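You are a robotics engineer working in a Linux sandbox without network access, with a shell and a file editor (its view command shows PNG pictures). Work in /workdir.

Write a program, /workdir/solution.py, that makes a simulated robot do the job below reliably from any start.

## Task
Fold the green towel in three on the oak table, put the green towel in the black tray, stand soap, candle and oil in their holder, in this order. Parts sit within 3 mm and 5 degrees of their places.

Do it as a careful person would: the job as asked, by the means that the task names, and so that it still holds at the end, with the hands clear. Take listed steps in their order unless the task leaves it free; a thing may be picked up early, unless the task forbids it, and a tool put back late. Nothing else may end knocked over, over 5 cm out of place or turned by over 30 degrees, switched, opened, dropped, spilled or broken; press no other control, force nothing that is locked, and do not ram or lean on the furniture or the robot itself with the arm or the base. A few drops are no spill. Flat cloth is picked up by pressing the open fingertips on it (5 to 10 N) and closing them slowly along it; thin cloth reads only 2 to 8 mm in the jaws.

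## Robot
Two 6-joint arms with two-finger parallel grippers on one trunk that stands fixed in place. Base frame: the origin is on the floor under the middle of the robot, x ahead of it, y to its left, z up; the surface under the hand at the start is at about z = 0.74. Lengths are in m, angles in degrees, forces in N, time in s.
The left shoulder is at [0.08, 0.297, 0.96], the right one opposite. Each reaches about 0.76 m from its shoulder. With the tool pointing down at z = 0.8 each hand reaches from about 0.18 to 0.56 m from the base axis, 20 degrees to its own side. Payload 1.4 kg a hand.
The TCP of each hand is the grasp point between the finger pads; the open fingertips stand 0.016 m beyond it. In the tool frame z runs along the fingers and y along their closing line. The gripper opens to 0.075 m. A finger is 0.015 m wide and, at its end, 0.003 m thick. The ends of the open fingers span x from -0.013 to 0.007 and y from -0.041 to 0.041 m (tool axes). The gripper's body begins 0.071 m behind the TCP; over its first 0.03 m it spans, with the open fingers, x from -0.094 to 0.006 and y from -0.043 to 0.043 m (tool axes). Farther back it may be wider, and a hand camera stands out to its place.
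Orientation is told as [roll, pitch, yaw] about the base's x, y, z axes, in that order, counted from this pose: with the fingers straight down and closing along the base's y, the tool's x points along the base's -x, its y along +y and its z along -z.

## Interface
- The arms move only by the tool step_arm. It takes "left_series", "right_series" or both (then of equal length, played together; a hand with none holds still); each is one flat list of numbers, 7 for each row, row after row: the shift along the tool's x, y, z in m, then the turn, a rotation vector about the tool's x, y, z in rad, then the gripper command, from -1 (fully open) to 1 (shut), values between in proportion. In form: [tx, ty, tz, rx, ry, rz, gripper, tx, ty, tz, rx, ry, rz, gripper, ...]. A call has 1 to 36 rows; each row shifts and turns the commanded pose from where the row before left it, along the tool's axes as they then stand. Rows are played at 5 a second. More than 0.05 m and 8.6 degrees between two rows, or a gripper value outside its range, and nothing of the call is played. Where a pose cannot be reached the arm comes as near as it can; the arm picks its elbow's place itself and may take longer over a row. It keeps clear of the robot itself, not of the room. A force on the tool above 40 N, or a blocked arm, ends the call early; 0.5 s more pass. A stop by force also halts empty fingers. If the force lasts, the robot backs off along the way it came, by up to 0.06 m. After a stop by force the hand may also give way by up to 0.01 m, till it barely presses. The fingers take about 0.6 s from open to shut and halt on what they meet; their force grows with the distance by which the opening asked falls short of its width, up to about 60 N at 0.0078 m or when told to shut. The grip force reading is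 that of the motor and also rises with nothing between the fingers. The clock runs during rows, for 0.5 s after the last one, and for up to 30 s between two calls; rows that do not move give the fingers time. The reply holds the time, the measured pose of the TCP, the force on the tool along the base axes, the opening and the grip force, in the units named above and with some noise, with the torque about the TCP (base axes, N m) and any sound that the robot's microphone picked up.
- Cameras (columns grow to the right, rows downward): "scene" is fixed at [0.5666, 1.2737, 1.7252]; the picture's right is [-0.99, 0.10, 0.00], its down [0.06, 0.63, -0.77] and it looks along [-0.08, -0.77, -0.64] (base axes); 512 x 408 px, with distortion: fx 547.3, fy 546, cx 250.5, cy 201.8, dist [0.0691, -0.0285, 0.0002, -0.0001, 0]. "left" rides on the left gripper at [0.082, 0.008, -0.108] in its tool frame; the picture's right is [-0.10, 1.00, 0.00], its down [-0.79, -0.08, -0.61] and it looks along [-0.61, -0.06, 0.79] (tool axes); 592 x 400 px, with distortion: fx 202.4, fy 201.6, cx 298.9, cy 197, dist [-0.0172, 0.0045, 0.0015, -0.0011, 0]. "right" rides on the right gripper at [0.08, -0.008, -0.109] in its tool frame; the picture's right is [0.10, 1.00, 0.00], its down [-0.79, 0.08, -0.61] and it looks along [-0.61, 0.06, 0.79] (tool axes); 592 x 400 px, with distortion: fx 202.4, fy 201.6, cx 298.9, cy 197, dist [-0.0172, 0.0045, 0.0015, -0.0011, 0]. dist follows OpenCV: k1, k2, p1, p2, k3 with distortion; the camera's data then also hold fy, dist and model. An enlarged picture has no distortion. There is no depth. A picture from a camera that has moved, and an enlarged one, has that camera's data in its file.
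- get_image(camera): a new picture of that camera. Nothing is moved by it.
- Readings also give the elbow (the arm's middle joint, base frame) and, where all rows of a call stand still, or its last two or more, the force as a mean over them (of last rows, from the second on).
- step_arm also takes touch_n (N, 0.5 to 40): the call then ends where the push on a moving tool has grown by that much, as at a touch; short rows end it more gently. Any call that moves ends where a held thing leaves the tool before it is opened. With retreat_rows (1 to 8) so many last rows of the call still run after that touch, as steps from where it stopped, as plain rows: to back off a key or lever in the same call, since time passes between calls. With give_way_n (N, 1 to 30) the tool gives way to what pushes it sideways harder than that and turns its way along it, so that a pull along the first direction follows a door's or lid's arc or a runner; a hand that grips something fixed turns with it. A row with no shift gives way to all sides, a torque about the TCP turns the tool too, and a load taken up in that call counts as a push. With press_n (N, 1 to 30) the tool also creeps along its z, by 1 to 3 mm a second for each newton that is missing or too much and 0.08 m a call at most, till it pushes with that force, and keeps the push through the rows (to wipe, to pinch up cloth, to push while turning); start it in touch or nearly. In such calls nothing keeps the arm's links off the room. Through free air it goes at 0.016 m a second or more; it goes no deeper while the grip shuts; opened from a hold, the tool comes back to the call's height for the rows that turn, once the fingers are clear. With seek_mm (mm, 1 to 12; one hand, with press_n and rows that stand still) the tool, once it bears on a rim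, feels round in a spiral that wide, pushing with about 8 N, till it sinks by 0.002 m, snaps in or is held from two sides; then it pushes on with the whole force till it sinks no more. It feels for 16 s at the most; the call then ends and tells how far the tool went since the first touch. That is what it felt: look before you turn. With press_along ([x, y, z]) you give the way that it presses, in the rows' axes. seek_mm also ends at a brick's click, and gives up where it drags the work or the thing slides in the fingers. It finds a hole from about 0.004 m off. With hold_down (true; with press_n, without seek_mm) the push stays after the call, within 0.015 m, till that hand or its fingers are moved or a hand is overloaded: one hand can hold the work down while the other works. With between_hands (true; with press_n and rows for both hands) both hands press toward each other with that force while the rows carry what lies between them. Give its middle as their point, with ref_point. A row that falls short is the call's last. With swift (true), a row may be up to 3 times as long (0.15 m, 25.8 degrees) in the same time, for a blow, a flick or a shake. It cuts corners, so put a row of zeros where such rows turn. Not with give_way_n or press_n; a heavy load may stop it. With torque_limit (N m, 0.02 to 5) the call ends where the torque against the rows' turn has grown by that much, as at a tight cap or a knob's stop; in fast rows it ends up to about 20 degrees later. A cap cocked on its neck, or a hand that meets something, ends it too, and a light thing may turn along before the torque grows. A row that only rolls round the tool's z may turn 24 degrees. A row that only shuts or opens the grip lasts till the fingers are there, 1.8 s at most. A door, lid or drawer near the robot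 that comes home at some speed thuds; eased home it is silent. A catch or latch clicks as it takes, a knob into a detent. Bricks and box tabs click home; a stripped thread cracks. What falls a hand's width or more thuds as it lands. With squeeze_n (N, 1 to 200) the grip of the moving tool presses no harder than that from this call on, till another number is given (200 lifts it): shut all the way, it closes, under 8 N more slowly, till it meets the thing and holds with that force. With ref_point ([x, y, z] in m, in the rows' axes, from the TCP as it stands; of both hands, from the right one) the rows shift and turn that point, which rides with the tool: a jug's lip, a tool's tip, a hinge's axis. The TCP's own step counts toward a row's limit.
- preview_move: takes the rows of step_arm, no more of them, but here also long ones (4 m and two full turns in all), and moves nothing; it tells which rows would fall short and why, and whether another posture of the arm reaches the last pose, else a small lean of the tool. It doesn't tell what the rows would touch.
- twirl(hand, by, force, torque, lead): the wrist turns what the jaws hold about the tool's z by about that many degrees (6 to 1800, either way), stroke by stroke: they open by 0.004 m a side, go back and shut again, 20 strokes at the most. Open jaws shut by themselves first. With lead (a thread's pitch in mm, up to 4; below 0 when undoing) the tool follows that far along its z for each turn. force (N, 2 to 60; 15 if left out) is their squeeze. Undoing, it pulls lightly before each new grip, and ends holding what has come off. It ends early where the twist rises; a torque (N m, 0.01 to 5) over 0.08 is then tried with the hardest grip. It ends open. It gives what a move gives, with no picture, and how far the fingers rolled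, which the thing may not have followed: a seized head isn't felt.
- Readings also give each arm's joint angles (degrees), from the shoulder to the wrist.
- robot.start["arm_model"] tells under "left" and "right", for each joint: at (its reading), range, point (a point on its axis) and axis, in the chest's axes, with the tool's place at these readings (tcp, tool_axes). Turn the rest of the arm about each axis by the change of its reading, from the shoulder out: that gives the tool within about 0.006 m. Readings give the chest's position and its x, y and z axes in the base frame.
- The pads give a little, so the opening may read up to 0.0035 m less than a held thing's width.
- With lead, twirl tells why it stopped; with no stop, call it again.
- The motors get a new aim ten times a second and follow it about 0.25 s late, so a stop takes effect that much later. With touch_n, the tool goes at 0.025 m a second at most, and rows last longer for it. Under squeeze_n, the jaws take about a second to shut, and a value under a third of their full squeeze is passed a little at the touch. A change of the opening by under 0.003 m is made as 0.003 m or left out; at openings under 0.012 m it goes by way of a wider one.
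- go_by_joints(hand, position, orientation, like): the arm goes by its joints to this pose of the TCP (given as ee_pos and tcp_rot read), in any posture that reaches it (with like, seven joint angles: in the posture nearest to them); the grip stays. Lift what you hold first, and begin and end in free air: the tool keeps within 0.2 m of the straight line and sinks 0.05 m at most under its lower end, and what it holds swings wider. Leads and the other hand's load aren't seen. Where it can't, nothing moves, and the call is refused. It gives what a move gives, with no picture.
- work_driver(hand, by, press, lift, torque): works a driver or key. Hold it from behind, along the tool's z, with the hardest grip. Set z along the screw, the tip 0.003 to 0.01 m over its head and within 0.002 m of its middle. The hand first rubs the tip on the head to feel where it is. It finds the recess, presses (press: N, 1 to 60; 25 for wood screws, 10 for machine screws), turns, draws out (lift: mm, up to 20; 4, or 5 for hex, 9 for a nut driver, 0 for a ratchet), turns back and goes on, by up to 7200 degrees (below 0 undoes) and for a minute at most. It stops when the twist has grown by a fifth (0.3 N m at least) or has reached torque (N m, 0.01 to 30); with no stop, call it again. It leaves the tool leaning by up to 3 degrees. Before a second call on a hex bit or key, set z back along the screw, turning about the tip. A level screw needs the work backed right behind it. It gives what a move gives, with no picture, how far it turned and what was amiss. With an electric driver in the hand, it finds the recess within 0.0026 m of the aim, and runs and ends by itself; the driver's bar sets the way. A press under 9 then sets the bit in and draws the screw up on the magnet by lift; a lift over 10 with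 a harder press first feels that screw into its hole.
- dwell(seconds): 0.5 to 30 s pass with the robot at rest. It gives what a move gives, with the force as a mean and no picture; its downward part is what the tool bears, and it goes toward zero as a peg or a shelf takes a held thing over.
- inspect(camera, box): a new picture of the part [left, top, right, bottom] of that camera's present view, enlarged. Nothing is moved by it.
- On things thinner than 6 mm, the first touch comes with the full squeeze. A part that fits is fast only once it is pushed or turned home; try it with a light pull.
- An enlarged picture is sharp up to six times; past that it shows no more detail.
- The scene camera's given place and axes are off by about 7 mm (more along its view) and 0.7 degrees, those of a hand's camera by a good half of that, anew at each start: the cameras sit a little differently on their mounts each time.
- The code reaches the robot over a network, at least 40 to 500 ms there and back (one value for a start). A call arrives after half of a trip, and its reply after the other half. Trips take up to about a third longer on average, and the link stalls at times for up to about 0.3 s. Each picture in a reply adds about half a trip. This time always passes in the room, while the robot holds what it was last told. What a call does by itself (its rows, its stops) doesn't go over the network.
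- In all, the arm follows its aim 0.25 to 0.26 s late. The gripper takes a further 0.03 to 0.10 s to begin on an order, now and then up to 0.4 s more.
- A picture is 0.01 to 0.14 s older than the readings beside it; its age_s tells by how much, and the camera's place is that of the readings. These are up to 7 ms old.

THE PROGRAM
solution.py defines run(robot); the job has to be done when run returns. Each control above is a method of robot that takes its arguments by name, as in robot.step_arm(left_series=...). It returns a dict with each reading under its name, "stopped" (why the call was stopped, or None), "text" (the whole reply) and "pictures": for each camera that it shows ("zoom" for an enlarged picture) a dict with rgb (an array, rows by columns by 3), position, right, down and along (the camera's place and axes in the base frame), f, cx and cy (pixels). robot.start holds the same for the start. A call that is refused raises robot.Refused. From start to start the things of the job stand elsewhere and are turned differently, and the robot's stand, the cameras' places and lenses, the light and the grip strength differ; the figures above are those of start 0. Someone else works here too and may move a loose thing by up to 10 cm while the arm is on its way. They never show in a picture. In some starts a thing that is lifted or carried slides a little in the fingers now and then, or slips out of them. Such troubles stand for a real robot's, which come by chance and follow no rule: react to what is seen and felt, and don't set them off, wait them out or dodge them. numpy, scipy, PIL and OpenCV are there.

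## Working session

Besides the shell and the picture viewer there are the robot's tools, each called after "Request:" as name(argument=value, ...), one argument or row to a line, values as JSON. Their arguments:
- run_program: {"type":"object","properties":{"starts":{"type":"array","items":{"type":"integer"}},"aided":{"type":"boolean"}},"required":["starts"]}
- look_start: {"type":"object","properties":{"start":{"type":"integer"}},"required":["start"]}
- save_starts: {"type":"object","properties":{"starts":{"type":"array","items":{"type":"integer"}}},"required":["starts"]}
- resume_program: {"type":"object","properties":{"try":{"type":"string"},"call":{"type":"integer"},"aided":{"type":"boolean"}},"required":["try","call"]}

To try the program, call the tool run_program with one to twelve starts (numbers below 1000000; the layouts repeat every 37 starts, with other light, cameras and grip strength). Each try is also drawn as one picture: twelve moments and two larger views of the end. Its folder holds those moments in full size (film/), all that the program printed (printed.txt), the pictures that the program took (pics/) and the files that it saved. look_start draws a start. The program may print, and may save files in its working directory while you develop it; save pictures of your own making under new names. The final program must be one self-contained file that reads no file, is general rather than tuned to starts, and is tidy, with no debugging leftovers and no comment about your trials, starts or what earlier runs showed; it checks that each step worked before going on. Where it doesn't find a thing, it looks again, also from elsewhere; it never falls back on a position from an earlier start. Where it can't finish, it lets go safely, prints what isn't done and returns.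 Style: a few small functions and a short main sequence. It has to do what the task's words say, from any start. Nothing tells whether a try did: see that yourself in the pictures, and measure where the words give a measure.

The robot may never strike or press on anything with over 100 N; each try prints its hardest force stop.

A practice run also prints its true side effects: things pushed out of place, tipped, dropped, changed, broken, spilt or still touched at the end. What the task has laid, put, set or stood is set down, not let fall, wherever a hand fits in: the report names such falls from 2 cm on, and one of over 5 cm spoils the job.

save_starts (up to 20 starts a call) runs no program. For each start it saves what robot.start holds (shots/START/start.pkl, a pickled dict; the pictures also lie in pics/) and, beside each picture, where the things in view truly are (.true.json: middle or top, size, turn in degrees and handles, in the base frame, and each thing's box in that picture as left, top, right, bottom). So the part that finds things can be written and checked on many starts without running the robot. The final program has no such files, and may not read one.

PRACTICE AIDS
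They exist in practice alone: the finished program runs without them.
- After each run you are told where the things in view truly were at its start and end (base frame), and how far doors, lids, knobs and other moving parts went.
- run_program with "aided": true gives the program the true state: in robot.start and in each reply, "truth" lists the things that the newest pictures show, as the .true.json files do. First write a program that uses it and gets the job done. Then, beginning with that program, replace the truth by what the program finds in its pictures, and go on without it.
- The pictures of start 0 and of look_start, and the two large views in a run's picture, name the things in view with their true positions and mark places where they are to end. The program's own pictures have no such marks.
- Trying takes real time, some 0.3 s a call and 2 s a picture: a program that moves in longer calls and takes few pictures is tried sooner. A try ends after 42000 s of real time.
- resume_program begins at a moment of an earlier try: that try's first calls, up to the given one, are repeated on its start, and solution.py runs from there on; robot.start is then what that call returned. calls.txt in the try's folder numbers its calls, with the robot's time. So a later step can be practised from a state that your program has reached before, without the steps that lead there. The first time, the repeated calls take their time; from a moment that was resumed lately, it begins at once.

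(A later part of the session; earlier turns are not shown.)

View /workdir/tmp/a.png

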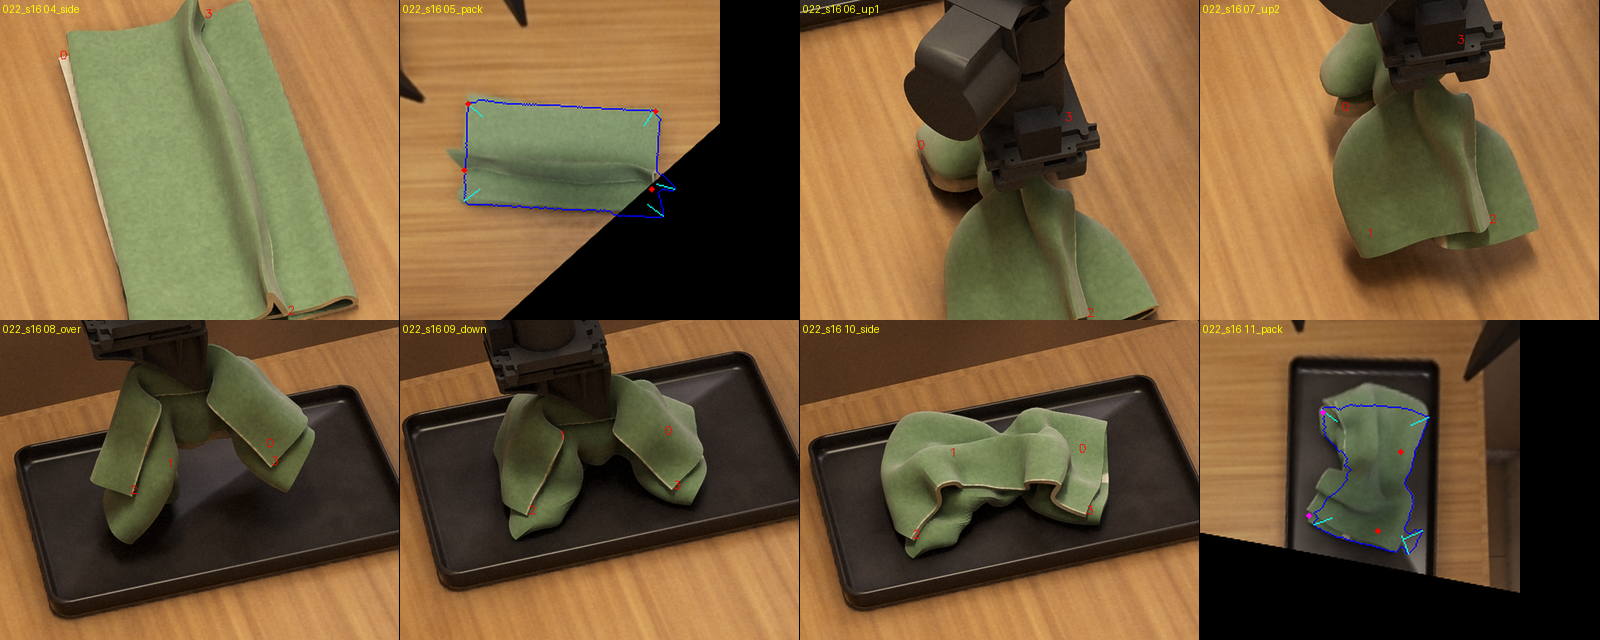

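```bash
cd /workdir; ls dev; wc -l dev/p*.py dev/dbg.py; cat dev/p0_core.py dev/p1_arm.py
```

```text
base.py
build.sh
calib_data.py
calib_fit.py
dbg.py
e1.py
ed.py
exp.py
lay.py
lg.sh
msheet.py
off.py
p0_core.py
p1_arm.py
p2_things.py
p3_calib.py
p4_cell.py
p5_towel.py
p6_lane.py
p7_fold.py
p8_items.py
p9_main.py
sheet.py
show.py
stats.py
stats2.py
t1.py
t10.py
t11.py
t12.py
t13.py
t14.py
t15.py
t16.py
t17.py
t18.py
t19.py
t2.py
t20.py
t21.py
t22.py
t23.py
t3.py
t4.py
t5.py
t6.py
t7.py
t8.py
t9.py
x1.py
x10.py
x2.py
x3.py
x4.py
x5.py
x6.py
x7.py
x8.py
x9.py
  274 dev/p0_core.py
  255 dev/p1_arm.py
  183 dev/p2_things.py
  128 dev/p3_calib.py
  120 dev/p4_cell.py
  269 dev/p5_towel.py
   35 dev/p6_lane.py
  243 dev/p7_fold.py
  240 dev/p8_items.py
   41 dev/p9_main.py
  136 dev/dbg.py
 1924 total
"""Fold the towel in three, lay it in the tray, then stand soap, candle and oil in their holder."""
from collections import namedtuple
from functools import cached_property, lru_cache
from itertools import chain, permutations, product

import cv2
import numpy as np
from scipy import ndimage, optimize
from scipy.spatial import ConvexHull, distance
from scipy.spatial.transform import Rotation

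TABLE = 0.74
TABLE_SIZE = (0.69, 1.18)
TRAY_SIZE = (0.359, 0.229)
TRAY_FLOOR, TRAY_RIM = TABLE + 0.005, TABLE + 0.022
UP = np.array([0.0, 0.0, 1.0])
DOWN = np.diag([-1.0, 1.0, -1.0])
rad = np.radians


class Failed(Exception):
    """A step did not work."""


# ---------------------------------------------------------------- geometry

def norm(v):
    return float(np.linalg.norm(v))


def unit(v):
    return np.asarray(v, float) / max(norm(v), 1e-12)


def heading(angle):
    return np.array([np.cos(angle), np.sin(angle), 0.0])


def azimuth(v):
    return float(np.arctan2(v[1], v[0]))


def wrap(angle, period=2 * np.pi):
    return (angle + period / 2) % period - period / 2


def at(point, z):
    return np.array([point[0], point[1], z], float)


def turn(vector):
    return cv2.Rodrigues(np.array(vector, float))[0]


def turn_between(a, b):
    return Rotation.from_matrix(a[:3, :3].T @ b[:3, :3]).as_rotvec()


def pose(p, R=np.eye(3)):
    T = np.eye(4)
    T[:3, :3], T[:3, 3] = R, p
    return T


def motion(x):
    """The pose given by a shift and a rotation vector."""
    return pose(x[:3], turn(x[3:6]))


def upright(p, yaw):
    return pose(p, turn(yaw * UP))


def inverse(T):
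    return pose(-T[:3, :3].T @ T[:3, 3], T[:3, :3].T)


def shifted(T, by):
    return pose(T[:3, 3] + by, T[:3, :3])


def blend(a, b, share):
    return pose(a[:3, 3] + share * (b[:3, 3] - a[:3, 3]), a[:3, :3] @ turn(share * turn_between(a, b)))


def apply(T, points):
    return np.asarray(points, float) @ T[:3, :3].T + T[:3, 3]


def tool(yaw, tilt=0.0, toward=None):
    """Tool axes: fingers down, turned by yaw, then leaning by tilt so that they point toward an azimuth."""
    toward = yaw if toward is None else toward
    return turn(tilt * heading(toward - np.pi / 2)) @ turn(yaw * UP) @ DOWN


def outside(T, size, points):
    """Signed distance in the plane from a rectangle to points; below zero inside it."""
    d = np.abs(apply(inverse(T), points)[..., :2]) - np.array(size[:2]) / 2
    return np.linalg.norm(np.maximum(d, 0), axis=-1) + np.minimum(d.max(-1), 0)


def ring(radius, z, centre=(0, 0), count=32):
    a = np.linspace(0, 2 * np.pi, count, endpoint=False)
    return np.column_stack([centre[0] + radius * np.cos(a), centre[1] + radius * np.sin(a), np.full(count, z)])


def rectangle(size, z=0.0, centre=(0, 0)):
    return np.array([[centre[0] + a * size[0] / 2, centre[1] + b * size[1] / 2, z]
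                     for a, b in ((1, 1), (-1, 1), (-1, -1), (1, -1))])


def along_loop(loop, step):
    """Points spread along a closed polygon, and its direction at each."""
    points, ways = [], []
    for a, b in zip(loop, np.roll(loop, -1, 0)):
        count = max(1, round(norm(b - a) / step))
        points += [a + (b - a) * (i + 0.5) / count for i in range(count)]
        ways += [unit(b - a)] * count
    return np.array(points), np.array(ways)


# ---------------------------------------------------------------- kinematics

UPPER_ARM, FOREARM, WRIST_DROP = 0.264, 0.25224, 0.074
WRIST = np.array([-0.044, 0.0, -0.1663])
FOREARM_KINK = rad(13.76)


def joints_for(shoulder, T, offsets=0.0):
    """Joint angles for a tool pose, and the degrees left to the nearest limit (below zero: out of reach)."""
    w = apply(T, WRIST) - shoulder
    swing = azimuth(w)
    M = turn(-swing * UP) @ T[:3, :3]
    pitch = np.arctan2(-M[0, 2], -M[2, 2])
    r = np.hypot(w[0], w[1]) - 0.02 + WRIST_DROP * np.sin(pitch)
    h = w[2] + WRIST_DROP * np.cos(pitch)
    c = (r * r + h * h - UPPER_ARM ** 2 - FOREARM ** 2) / (2 * UPPER_ARM * FOREARM)
    bend = np.arccos(np.clip(c, -1, 1))
    lift = np.arctan2(r, h) - np.arctan2(FOREARM * np.sin(bend), UPPER_ARM + FOREARM * np.cos(bend))
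    q = np.array([swing, lift, bend, wrap(np.pi + pitch - lift - bend - FOREARM_KINK),
                  np.arcsin(np.clip(M[1, 2], -1, 1)), np.arctan2(-M[1, 0], M[1, 1])])
    degrees = np.degrees(q - offsets)
    slack = min((degrees - [-140, -60, 12, -88, -88, -118]).min(), ([140, 118, 146, 88, 88, 118] - degrees).min())
    return q, slack - 100 * max(abs(c) - 1, 0)


def pose_for(shoulder, q):
    pitch = q[1] + q[2] + q[3] + FOREARM_KINK - np.pi
    r = 0.02 + UPPER_ARM * np.sin(q[1]) + FOREARM * np.sin(q[1] + q[2]) - WRIST_DROP * np.sin(pitch)
    h = UPPER_ARM * np.cos(q[1]) + FOREARM * np.cos(q[1] + q[2]) - WRIST_DROP * np.cos(pitch)
    R = turn(q[0] * UP) @ turn([0, pitch, 0]) @ turn([q[4], 0, 0]) @ turn(q[5] * UP) @ DOWN
    return pose(shoulder + r * heading(q[0]) + h * UP - R @ WRIST, R)


# ---------------------------------------------------------------- pictures

WOOD = np.array([1.0, 0.72, 0.42])


def pose_of_picture(picture):
    axes = np.column_stack([picture[key] for key in ("right", "down", "along")])
    return pose(picture["position"], Rotation.from_matrix(axes).as_matrix())


class View:
    """A picture with its camera model and the colour classes of its pixels."""

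    def __init__(self, picture, gains=1.0):
        self.rgb = (picture["rgb"] * (np.ones(3) * gains / 255)).astype(np.float32)
        self.size = np.array(self.rgb.shape[1::-1])
        self.stated = self.T = pose_of_picture(picture)
        self.f = np.array([picture["f"], picture.get("fy", picture["f"])], float)
        self.c = np.array([picture["cx"], picture["cy"]], float)
        self.dist = np.array(picture.get("dist", np.zeros(5)), float)
        self.hidden = np.zeros(self.rgb.shape[:2], bool)

    def pixels(self, points, T=None):
        local = apply(inverse(self.T if T is None else T), points)
        x, y = np.moveaxis(local[..., :2] / np.maximum(local[..., 2:], 1e-3), -1, 0)
        k1, k2, p1, p2, k3 = self.dist
        r2 = np.minimum(x * x + y * y, 4.0)
        gain = 1 + r2 * (k1 + r2 * (k2 + r2 * k3))
        near = r2 < 4.0
        u = x * gain + near * (2 * p1 * x * y + p2 * (r2 + 2 * x * x))
        v = y * gain + near * (2 * p2 * x * y + p1 * (r2 + 2 * y * y))
        return np.stack([u, v], -1) * self.f + self.c

    def rays(self, pixels):
        plain = (np.asarray(pixels, float) - self.c) / self.f
        flat = cv2.undistortPoints(plain.reshape(-1, 1, 2), np.eye(3), self.dist).reshape(plain.shape)
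        return np.concatenate([flat, np.ones_like(flat[..., :1])], -1) @ self.T[:3, :3].T

    def on_plane(self, pixels, z=TABLE):
        rays = self.rays(pixels)
        return self.T[:3, 3] + rays * (z - self.T[2, 3]) / np.minimum(rays[..., 2:], -1e-3)

    def shows(self, pixels, border=0):
        return np.all((pixels >= border) & (pixels <= self.size - 1 - border), axis=-1)

    def scale(self, point):
        """Pixels per metre at a point."""
        return self.f[0] / max(apply(inverse(self.T), point)[2], 0.02)

    def cover(self, points, border=0):
        """The pixels covered by the convex hull of some points, with a border so many pixels wide."""
        image = np.zeros(self.size[::-1], np.uint8)
        loop = cv2.convexHull(np.clip(self.pixels(points), -1e4, 1e4).round().astype(np.int32))
        cv2.fillConvexPoly(image, loop, 1)
        cv2.polylines(image, [loop], True, 1, int(np.clip(2 * border, 1, 250)))
        return image > 0

    @cached_property
    def smooth(self):
        return cv2.split(cv2.GaussianBlur(self.rgb, (0, 0), 0.7))

    @cached_property
    def hsv(self):
        return cv2.split(cv2.cvtColor(cv2.merge(self.smooth), cv2.COLOR_RGB2HSV))

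    def mask(self, colour):
        h, s, v = self.hsv
        return {"wood": lambda: (h > 26) & (h < 40) & (s > 0.49) & (s < 0.75) & (v > 0.3),
                "stone": lambda: (h > 15) & (h < 55) & (s < 0.44) & (v > 0.45),
                "black": lambda: (v < 0.2) | ((s < 0.4) & (v < 0.62) & ((h < 50) | (s < 0.15))),
                "towel": lambda: (h > 38) & (h < 170) & (np.log(cv2.merge(self.smooth) + 0.02) @ [-0.62, 1, -0.38] > 0.06),
                "hem": lambda: (h > 20) & (h < 70) & (s > 0.1) & (s < 0.46) & (v > 0.3),
                "soap": lambda: (h > 265) & (h < 358) & (s > 0.12) & (s < 0.55) & (v > 0.2),
                "candle": lambda: ((h < 21) | (h > 355)) & (s > 0.58) & (v > 0.25),
                "oil": lambda: (h > 205) & (h < 262) & (s > 0.35) & (v > 0.12)}[colour]()

    def contrast(self, name):
        """An image in which the named thing is brighter than what lies round it; the own hand is left out."""
        r, g, b = self.smooth
        image = {"table": lambda: r - b, "tray": lambda: b - r, "holder": lambda: b,
                 "soap": lambda: np.clip(3 * (b - g) / (r + g + b + 0.1), -0.15, 0.12),
                 "candle": lambda: np.clip((r - 1.5 * g) / (r + g + 0.1), -0.03, 0.2),
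                 "oil": lambda: np.clip((b - 0.42 * r) / (r + b + 0.04), -1, 0.4)}[name]()
        return np.where(self.hidden, np.nan, image)


def sample(image, pixels):
    """Values of an image at pixels, zero outside of it."""
    pixels = np.clip(pixels, -1e4, 1e4).astype(np.float32)
    grid = pixels if pixels.ndim == 3 else pixels[None]
    values = cv2.remap(np.asarray(image, np.float32), grid, None, cv2.INTER_LINEAR)
    return values if pixels.ndim == 3 else values[0]


def plan_grid(T, half, step):
    """A square grid of points in the x-y plane of a pose; columns run along its x."""
    line = np.arange(-round(half / step), round(half / step) + 1) * step
    x, y = np.meshgrid(line, line)
    return apply(T, np.stack([x, y, 0 * x], -1))


def white_balance(picture):
    """Gains that give the oak its usual colour in this camera."""
    view = View(picture)
    colours = sample(view.rgb, view.pixels(plan_grid(pose([0.53, -0.1, TABLE]), 0.25, 0.005))).reshape(-1, 3)
    oak = colours[(colours[:, 0] > 1.5 * colours[:, 2]) & (colours[:, 0] > 1.15 * colours[:, 1]) & (colours[:, 0] > 0.3)]
    return WOOD / np.median(oak / oak[:, :1], axis=0) if len(oak) > 50 else np.ones(3)


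def blobs(mask, least):
    """Pixel lists of a mask's connected parts, the largest first."""
    count, labels, stats, _ = cv2.connectedComponentsWithStats(mask.astype(np.uint8))
    order = sorted(range(1, count), key=lambda i: -stats[i, cv2.CC_STAT_AREA])
    return [np.argwhere(labels == i)[:, ::-1].astype(float) for i in order if stats[i, cv2.CC_STAT_AREA] >= least]


def hull_middle(pixels):
    """Centre and area of the convex hull of some pixels."""
    m = cv2.moments(cv2.convexHull((pixels - pixels[0]).astype(np.float32)))
    return pixels[0] + np.array([m["m10"], m["m01"]]) / max(m["m00"], 1e-9), m["m00"]


# ---------------------------------------------------------------- cameras and arms

TIP, WIDEST = 0.016, 0.075
CAMERA_PLACE = np.array([0.081, 0.0, -0.109])
BODY = np.array([0.165, 0.42, 1.05])
ELBOW_ROOM = 0.012
USUAL_SAG = rad([0.3, 0.25, 0.6, 0.3])


class Camera:
    """Takes pictures and gives them their calibrated pose."""

    def __init__(self, robot, name, leeway):
        self.robot, self.name = robot, name
        self.leeway, self.errors = leeway, np.zeros(len(leeway))
        self.first = pose_of_picture(robot.start["pictures"][name])
        self.gains = white_balance(robot.start["pictures"][name])

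    def look(self):
        return self.view_of(self.robot.get_image(camera=self.name)["pictures"][self.name])

    def zoom(self, view, points):
        """An enlarged picture of the part of the present view that holds some points."""
        pixels = np.clip(view.pixels(points), 0, view.size - 1)
        half = (view.size - 1) / 2 * np.clip((np.ptp(pixels, axis=0) / view.size).max(), 1 / 6, 1)
        middle = np.clip((pixels.min(0) + pixels.max(0)) / 2, half, view.size - 1 - half)
        reply = self.robot.inspect(camera=self.name, box=[int(v) for v in np.r_[middle - half, middle + half]])
        return self.view_of(reply["pictures"]["zoom"], view)

    def view_of(self, picture, whole=None):
        view = View(picture, self.gains)
        view.source, view.lens = self, (whole or view).stated
        view.T = self.camera_pose(view)
        return view


class SceneCamera(Camera):
    def __init__(self, robot):
        super().__init__(robot, "scene", np.r_[0.007, 0.007, 0.012, rad([0.7, 0.7, 0.7, 1.5])])

    def camera_pose(self, view):
        return upright(0, self.errors[6]) @ self.first @ motion(self.errors) @ inverse(self.first) @ view.stated


def gravity_loads(q):
    """How hard gravity turns the four joints that carry the hand, each on a scale of about one."""
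    pitch = q[1] + q[2] + q[3] + FOREARM_KINK - np.pi
    hand = -0.8 * np.sin(pitch) - 0.1 * np.cos(pitch)
    fore = np.sin(q[1] + q[2]) + 0.35 * hand
    return np.array([np.sin(q[1]) + 0.6 * fore, fore, hand, -np.sin(q[4]) * np.cos(pitch)])


def hand_parts(width):
    """The two fingers and the body of the gripper, as corners of convex shapes in the tool frame."""
    finger = np.array([[x, width / 2 + y, z] for z, xs, thick in (
        (TIP, (-0.011, 0.005), 0.003), (-0.04, (-0.025, 0.011), 0.017), (-0.064, (-0.03, 0.011), 0.021))
        for x in xs for y in (0, thick)])
    return finger, finger * [1, -1, 1], np.array(list(product((-0.094, 0.01), (-0.043, 0.043), (-0.067, -0.1))))


CAMERA_BODY = np.array(list(product((0.064, 0.1), (-0.024, 0.024), (-0.095, -0.13))))


@lru_cache(None)
def hand_faces(width):
    return [ConvexHull(part).equations for part in hand_parts(width) + (CAMERA_BODY,)]


def clearance(T, width, points):
    """How far a hand with this opening keeps from some points."""
    local = apply(inverse(T), points)
    return min((local @ faces[:, :3].T + faces[:, 3]).max(1).min(initial=1.0) for faces in hand_faces(round(width, 3)))


def lowest_point(T):
    return apply(T, np.vstack(hand_parts(WIDEST) + (CAMERA_BODY,)))[:, 2].min()


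class Arm(Camera):
    """An arm with its hand camera. Its errors are those of the joints, their sag, the camera and the shoulder."""

    def __init__(self, robot, name):
        super().__init__(robot, name, np.r_[rad([1.0] * 3 + [2.0] * 3), rad([0.3] * 4), [0.005] * 3, rad([0.4] * 3),
                                            [0.002] * 3, rad([0.4, 0.9, 0.3])])
        self.side = 1 if name == "left" else -1
        self.shoulder = np.array([0.06, 0.3 * self.side, 0.96])
        self.opening, self.other = WIDEST, None
        self.take(robot.start)
        self.mount = inverse(self.read) @ self.first

    def take(self, reply):
        axes = Rotation.from_euler("xyz", reply[self.name + "_tcp_rot"], degrees=True).as_matrix() @ DOWN
        self.read = pose(reply[self.name + "_ee_pos"], axes)
        self.width = reply[self.name + "_grip_width"]

    def slip(self, q):
        return self.errors[:6] + np.r_[0, (USUAL_SAG + self.errors[6:10]) * gravity_loads(q), 0]

    def stand(self):
        return pose(self.shoulder) @ motion(self.errors[16:]) @ pose(-self.shoulder)

    def to_true(self, read):
        q = joints_for(self.shoulder, read)[0]
        return self.stand() @ pose_for(self.shoulder, q + self.slip(q))

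    def to_read(self, T):
        q = joints_for(self.shoulder, inverse(self.stand()) @ T)[0]
        return pose_for(self.shoulder, q - self.slip(q))

    @property
    def T(self):
        return self.to_true(self.read)

    @property
    def tip(self):
        return apply(self.T, TIP * UP)

    def hand_pose(self, view):
        return self.to_true(view.lens @ inverse(self.mount))

    def camera_pose(self, view):
        on_mount = pose(CAMERA_PLACE) @ motion(self.errors[10:16]) @ pose(-CAMERA_PLACE) @ self.mount
        return self.hand_pose(view) @ on_mount @ inverse(view.lens) @ view.stated

    def view_of(self, picture, whole=None):
        view = super().view_of(picture, whole)
        view.hand = self.hand_pose(view)
        view.hidden = np.any([view.cover(apply(view.hand, part), view.f[0] / 60) for part in hand_parts(self.width)], 0)
        return view

    def slack(self, T):
        return joints_for(self.shoulder, T, self.errors[:6])[1]

    def bearing(self, point):
        return azimuth(point - self.shoulder)

    def balls(self, T):
        """Balls (x, y, z, radius) that enclose the arm in a pose."""
        q = joints_for(self.shoulder, T)[0]
        out = heading(q[0])
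        elbow = self.shoulder + (0.02 + UPPER_ARM * np.sin(q[1])) * out + UPPER_ARM * np.cos(q[1]) * UP
        wrist = elbow + FOREARM * (np.sin(q[1] + q[2]) * out + np.cos(q[1] + q[2]) * UP)
        links = np.vstack([np.linspace(self.shoulder, elbow, 5), np.linspace(elbow, wrist, 6)[1:]])
        hand = apply(T, [WRIST, [-0.044, 0, -0.1], [-0.005, 0, -0.045], [0, 0, 0], [0.03, 0, -0.12], CAMERA_PLACE])
        motor = hand[0] + 0.06 * np.cross(unit(hand[0] - wrist), heading(q[0] + np.pi / 2))
        return np.column_stack([np.vstack([links, motor, hand]), [0.045] * 12 + [0.062, 0.042, 0.025, 0.02, 0.02]])

    def reaches(self, T, slack=8):
        """Whether a pose lies well within the joints' ranges and keeps the hand off the robot's body."""
        if self.slack(T) < slack:
            return False
        hand = self.balls(T)[10:]
        beyond = np.maximum(np.abs(hand[:, :3]) - BODY, 0)
        return bool(np.all(np.linalg.norm(beyond, axis=1) > hand[:, 3]))

    def allows(self, T, slack=8):
        """Whether it reaches a pose clear of the other arm, as that stands now."""
        return self.reaches(T, slack) and gap_between({self: T, self.other: self.other.T}) > ELBOW_ROOM

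    def eased(self, T):
        """A pose, or else the nearest one farther out or farther to the arm's own side that it allows."""
        out, aside = heading(self.bearing(T[:3, 3])), np.array([0.0, self.side, 0.0])
        steps = sorted(product(np.arange(0, 0.11, 0.02), repeat=2), key=sum)
        return next((U for U in (shifted(T, a * out + b * aside) for a, b in steps) if self.allows(U, 2)), T)

    def leaning(self, point, yaw=None, least=0, slack=8):
        """The pose with the fingertips at a point, leaning outward no more than it must; None out of reach."""
        toward = self.bearing(point)
        for tilt in rad(np.arange(least, 125, 2.0)):
            T = pose(point, tool(toward if yaw is None else yaw, tilt, toward)) @ pose(-TIP * UP)
            if self.slack(T) >= slack:
                return T
        return None

    def raised(self, T, height):
        """A pose lifted till the whole hand is above a height, leaning outward where the reach asks for it."""
        axis, least = heading(self.bearing(T[:3, 3]) - np.pi / 2), min(self.slack(T), 6)
        leant = [pose(T[:3, 3], turn(lean * axis) @ T[:3, :3]) for lean in rad(range(0, 60, 3))]
        lifted = (shifted(U, max(height - lowest_point(U), 0) * UP) for U in leant)
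        return next((U for U in lifted if self.slack(U) >= least - 0.01), shifted(T, max(height - lowest_point(T), 0) * UP))

    def parked(self):
        return self.leaning(self.shoulder + 0.25 * heading(self.side * rad(100)) + 0.05 * UP, least=16)

    def arc(self, T, start=None, count=12):
        """Poses on the way to a pose on which all joints turn evenly."""
        a, b = (joints_for(self.shoulder, end)[0] for end in (self.T if start is None else start, T))
        return [pose_for(self.shoulder, q) for q in np.linspace(a, b, count + 1)[1:]]


def gap_between(poses):
    """How far the two arms keep from each other in the given poses."""
    a, b = (arm.balls(T) for arm, T in poses.items())
    return float((np.linalg.norm(a[:, None, :3] - b[:, :3], axis=-1) - a[:, None, 3] - b[:, 3]).min())


# ---------------------------------------------------------------- motion

def play(rows, **options):
    """Play rows of (pose as read, opening) for one arm or both; returns why it stopped early, or None."""
    last = {arm: arm.read for arm in rows}
    for first in range(0, len(next(iter(rows.values()))), 36):
        series = {arm: [] for arm in rows}
        for arm in rows:
            for T, arm.opening in rows[arm][first:first + 36]:
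                series[arm] += [*apply(inverse(last[arm]), T[:3, 3]), *turn_between(last[arm], T),
                                np.clip(1 - 2 * arm.opening / WIDEST, -1, 1)]
                last[arm] = T
        reply = arm.robot.step_arm(**{a.name + "_series": [float(v) for v in series[a]] for a in rows}, **options)
        for arm in rows:
            arm.take(reply)
        if reply["stopped"]:
            return reply["stopped"]
    return None


def move(paths, step=0.04, rest=0, **options):
    """Take one arm, or both in step, through lists of true poses, by rows no longer than step."""
    stations = {arm: [arm.read] + [arm.to_read(T) for T in path] for arm, path in paths.items()}
    lengths = np.max([[max(norm(b[:3, 3] - a[:3, 3]) / step, norm(turn_between(a, b)) / min(0.14, 5 * step), 1e-6)
                       for a, b in zip(poses, poses[1:])] for poses in stations.values()], axis=0)
    marks = np.r_[0, np.cumsum(lengths)]
    places = np.interp(np.linspace(0, marks[-1], int(marks[-1]) + 2)[1:], marks, np.arange(len(marks)))
    legs = [(min(int(place), len(lengths) - 1), place) for place in np.r_[places, [places[-1]] * rest]]
    stopped = play({arm: [(blend(poses[i], poses[i + 1], place - i), arm.opening) for i, place in legs]
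                    for arm, poses in stations.items()}, **options)
    if stopped:
        raise Failed("a move was stopped: " + stopped)
    for arm, poses in stations.items():
        if 0.03 < norm(arm.read[:3, 3] - poses[-1][:3, 3]) < 0.09:
            log('OFF', arm.name, (1000 * (arm.read - poses[-1])[:3, 3]).round()) #D
            play({arm: [(blend(arm.read, poses[-1], share), arm.opening) for share in np.linspace(0, 1, 9)[1:]]})
        if norm(arm.read[:3, 3] - poses[-1][:3, 3]) > 0.03:
            raise Failed(f"the {arm.name} hand did not get where it was sent")


def settle(arm, T, within=0.001):
    """Go straight to a nearby pose, and make up for what the soft joints fall short by."""
    for _ in range(4):
        move({arm: [T]}, step=0.02, rest=1)
        if norm(arm.T[:3, 3] - T[:3, 3]) < within:
            return


def set_jaws(arms, opening, rows=4, **options):
    return play({arm: [(arm.read, value) for value in np.linspace(min(arm.width, WIDEST), opening, rows + 1)[1:]]
                 for arm in arms}, **options)


def press(arms, force, openings):
    """Let hands sink straight down till they bear on something with a force, while the jaws take some openings."""
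    rows = {arm: [(arm.read @ pose([0.0006 * (i % 2 == 0), 0, 0]), value) for i, value in enumerate(openings)] for arm in arms}
    return play(rows, press_n=force, press_along=[float(v) for v in -unit(sum(arm.T[2, :3] for arm in arms))])
```

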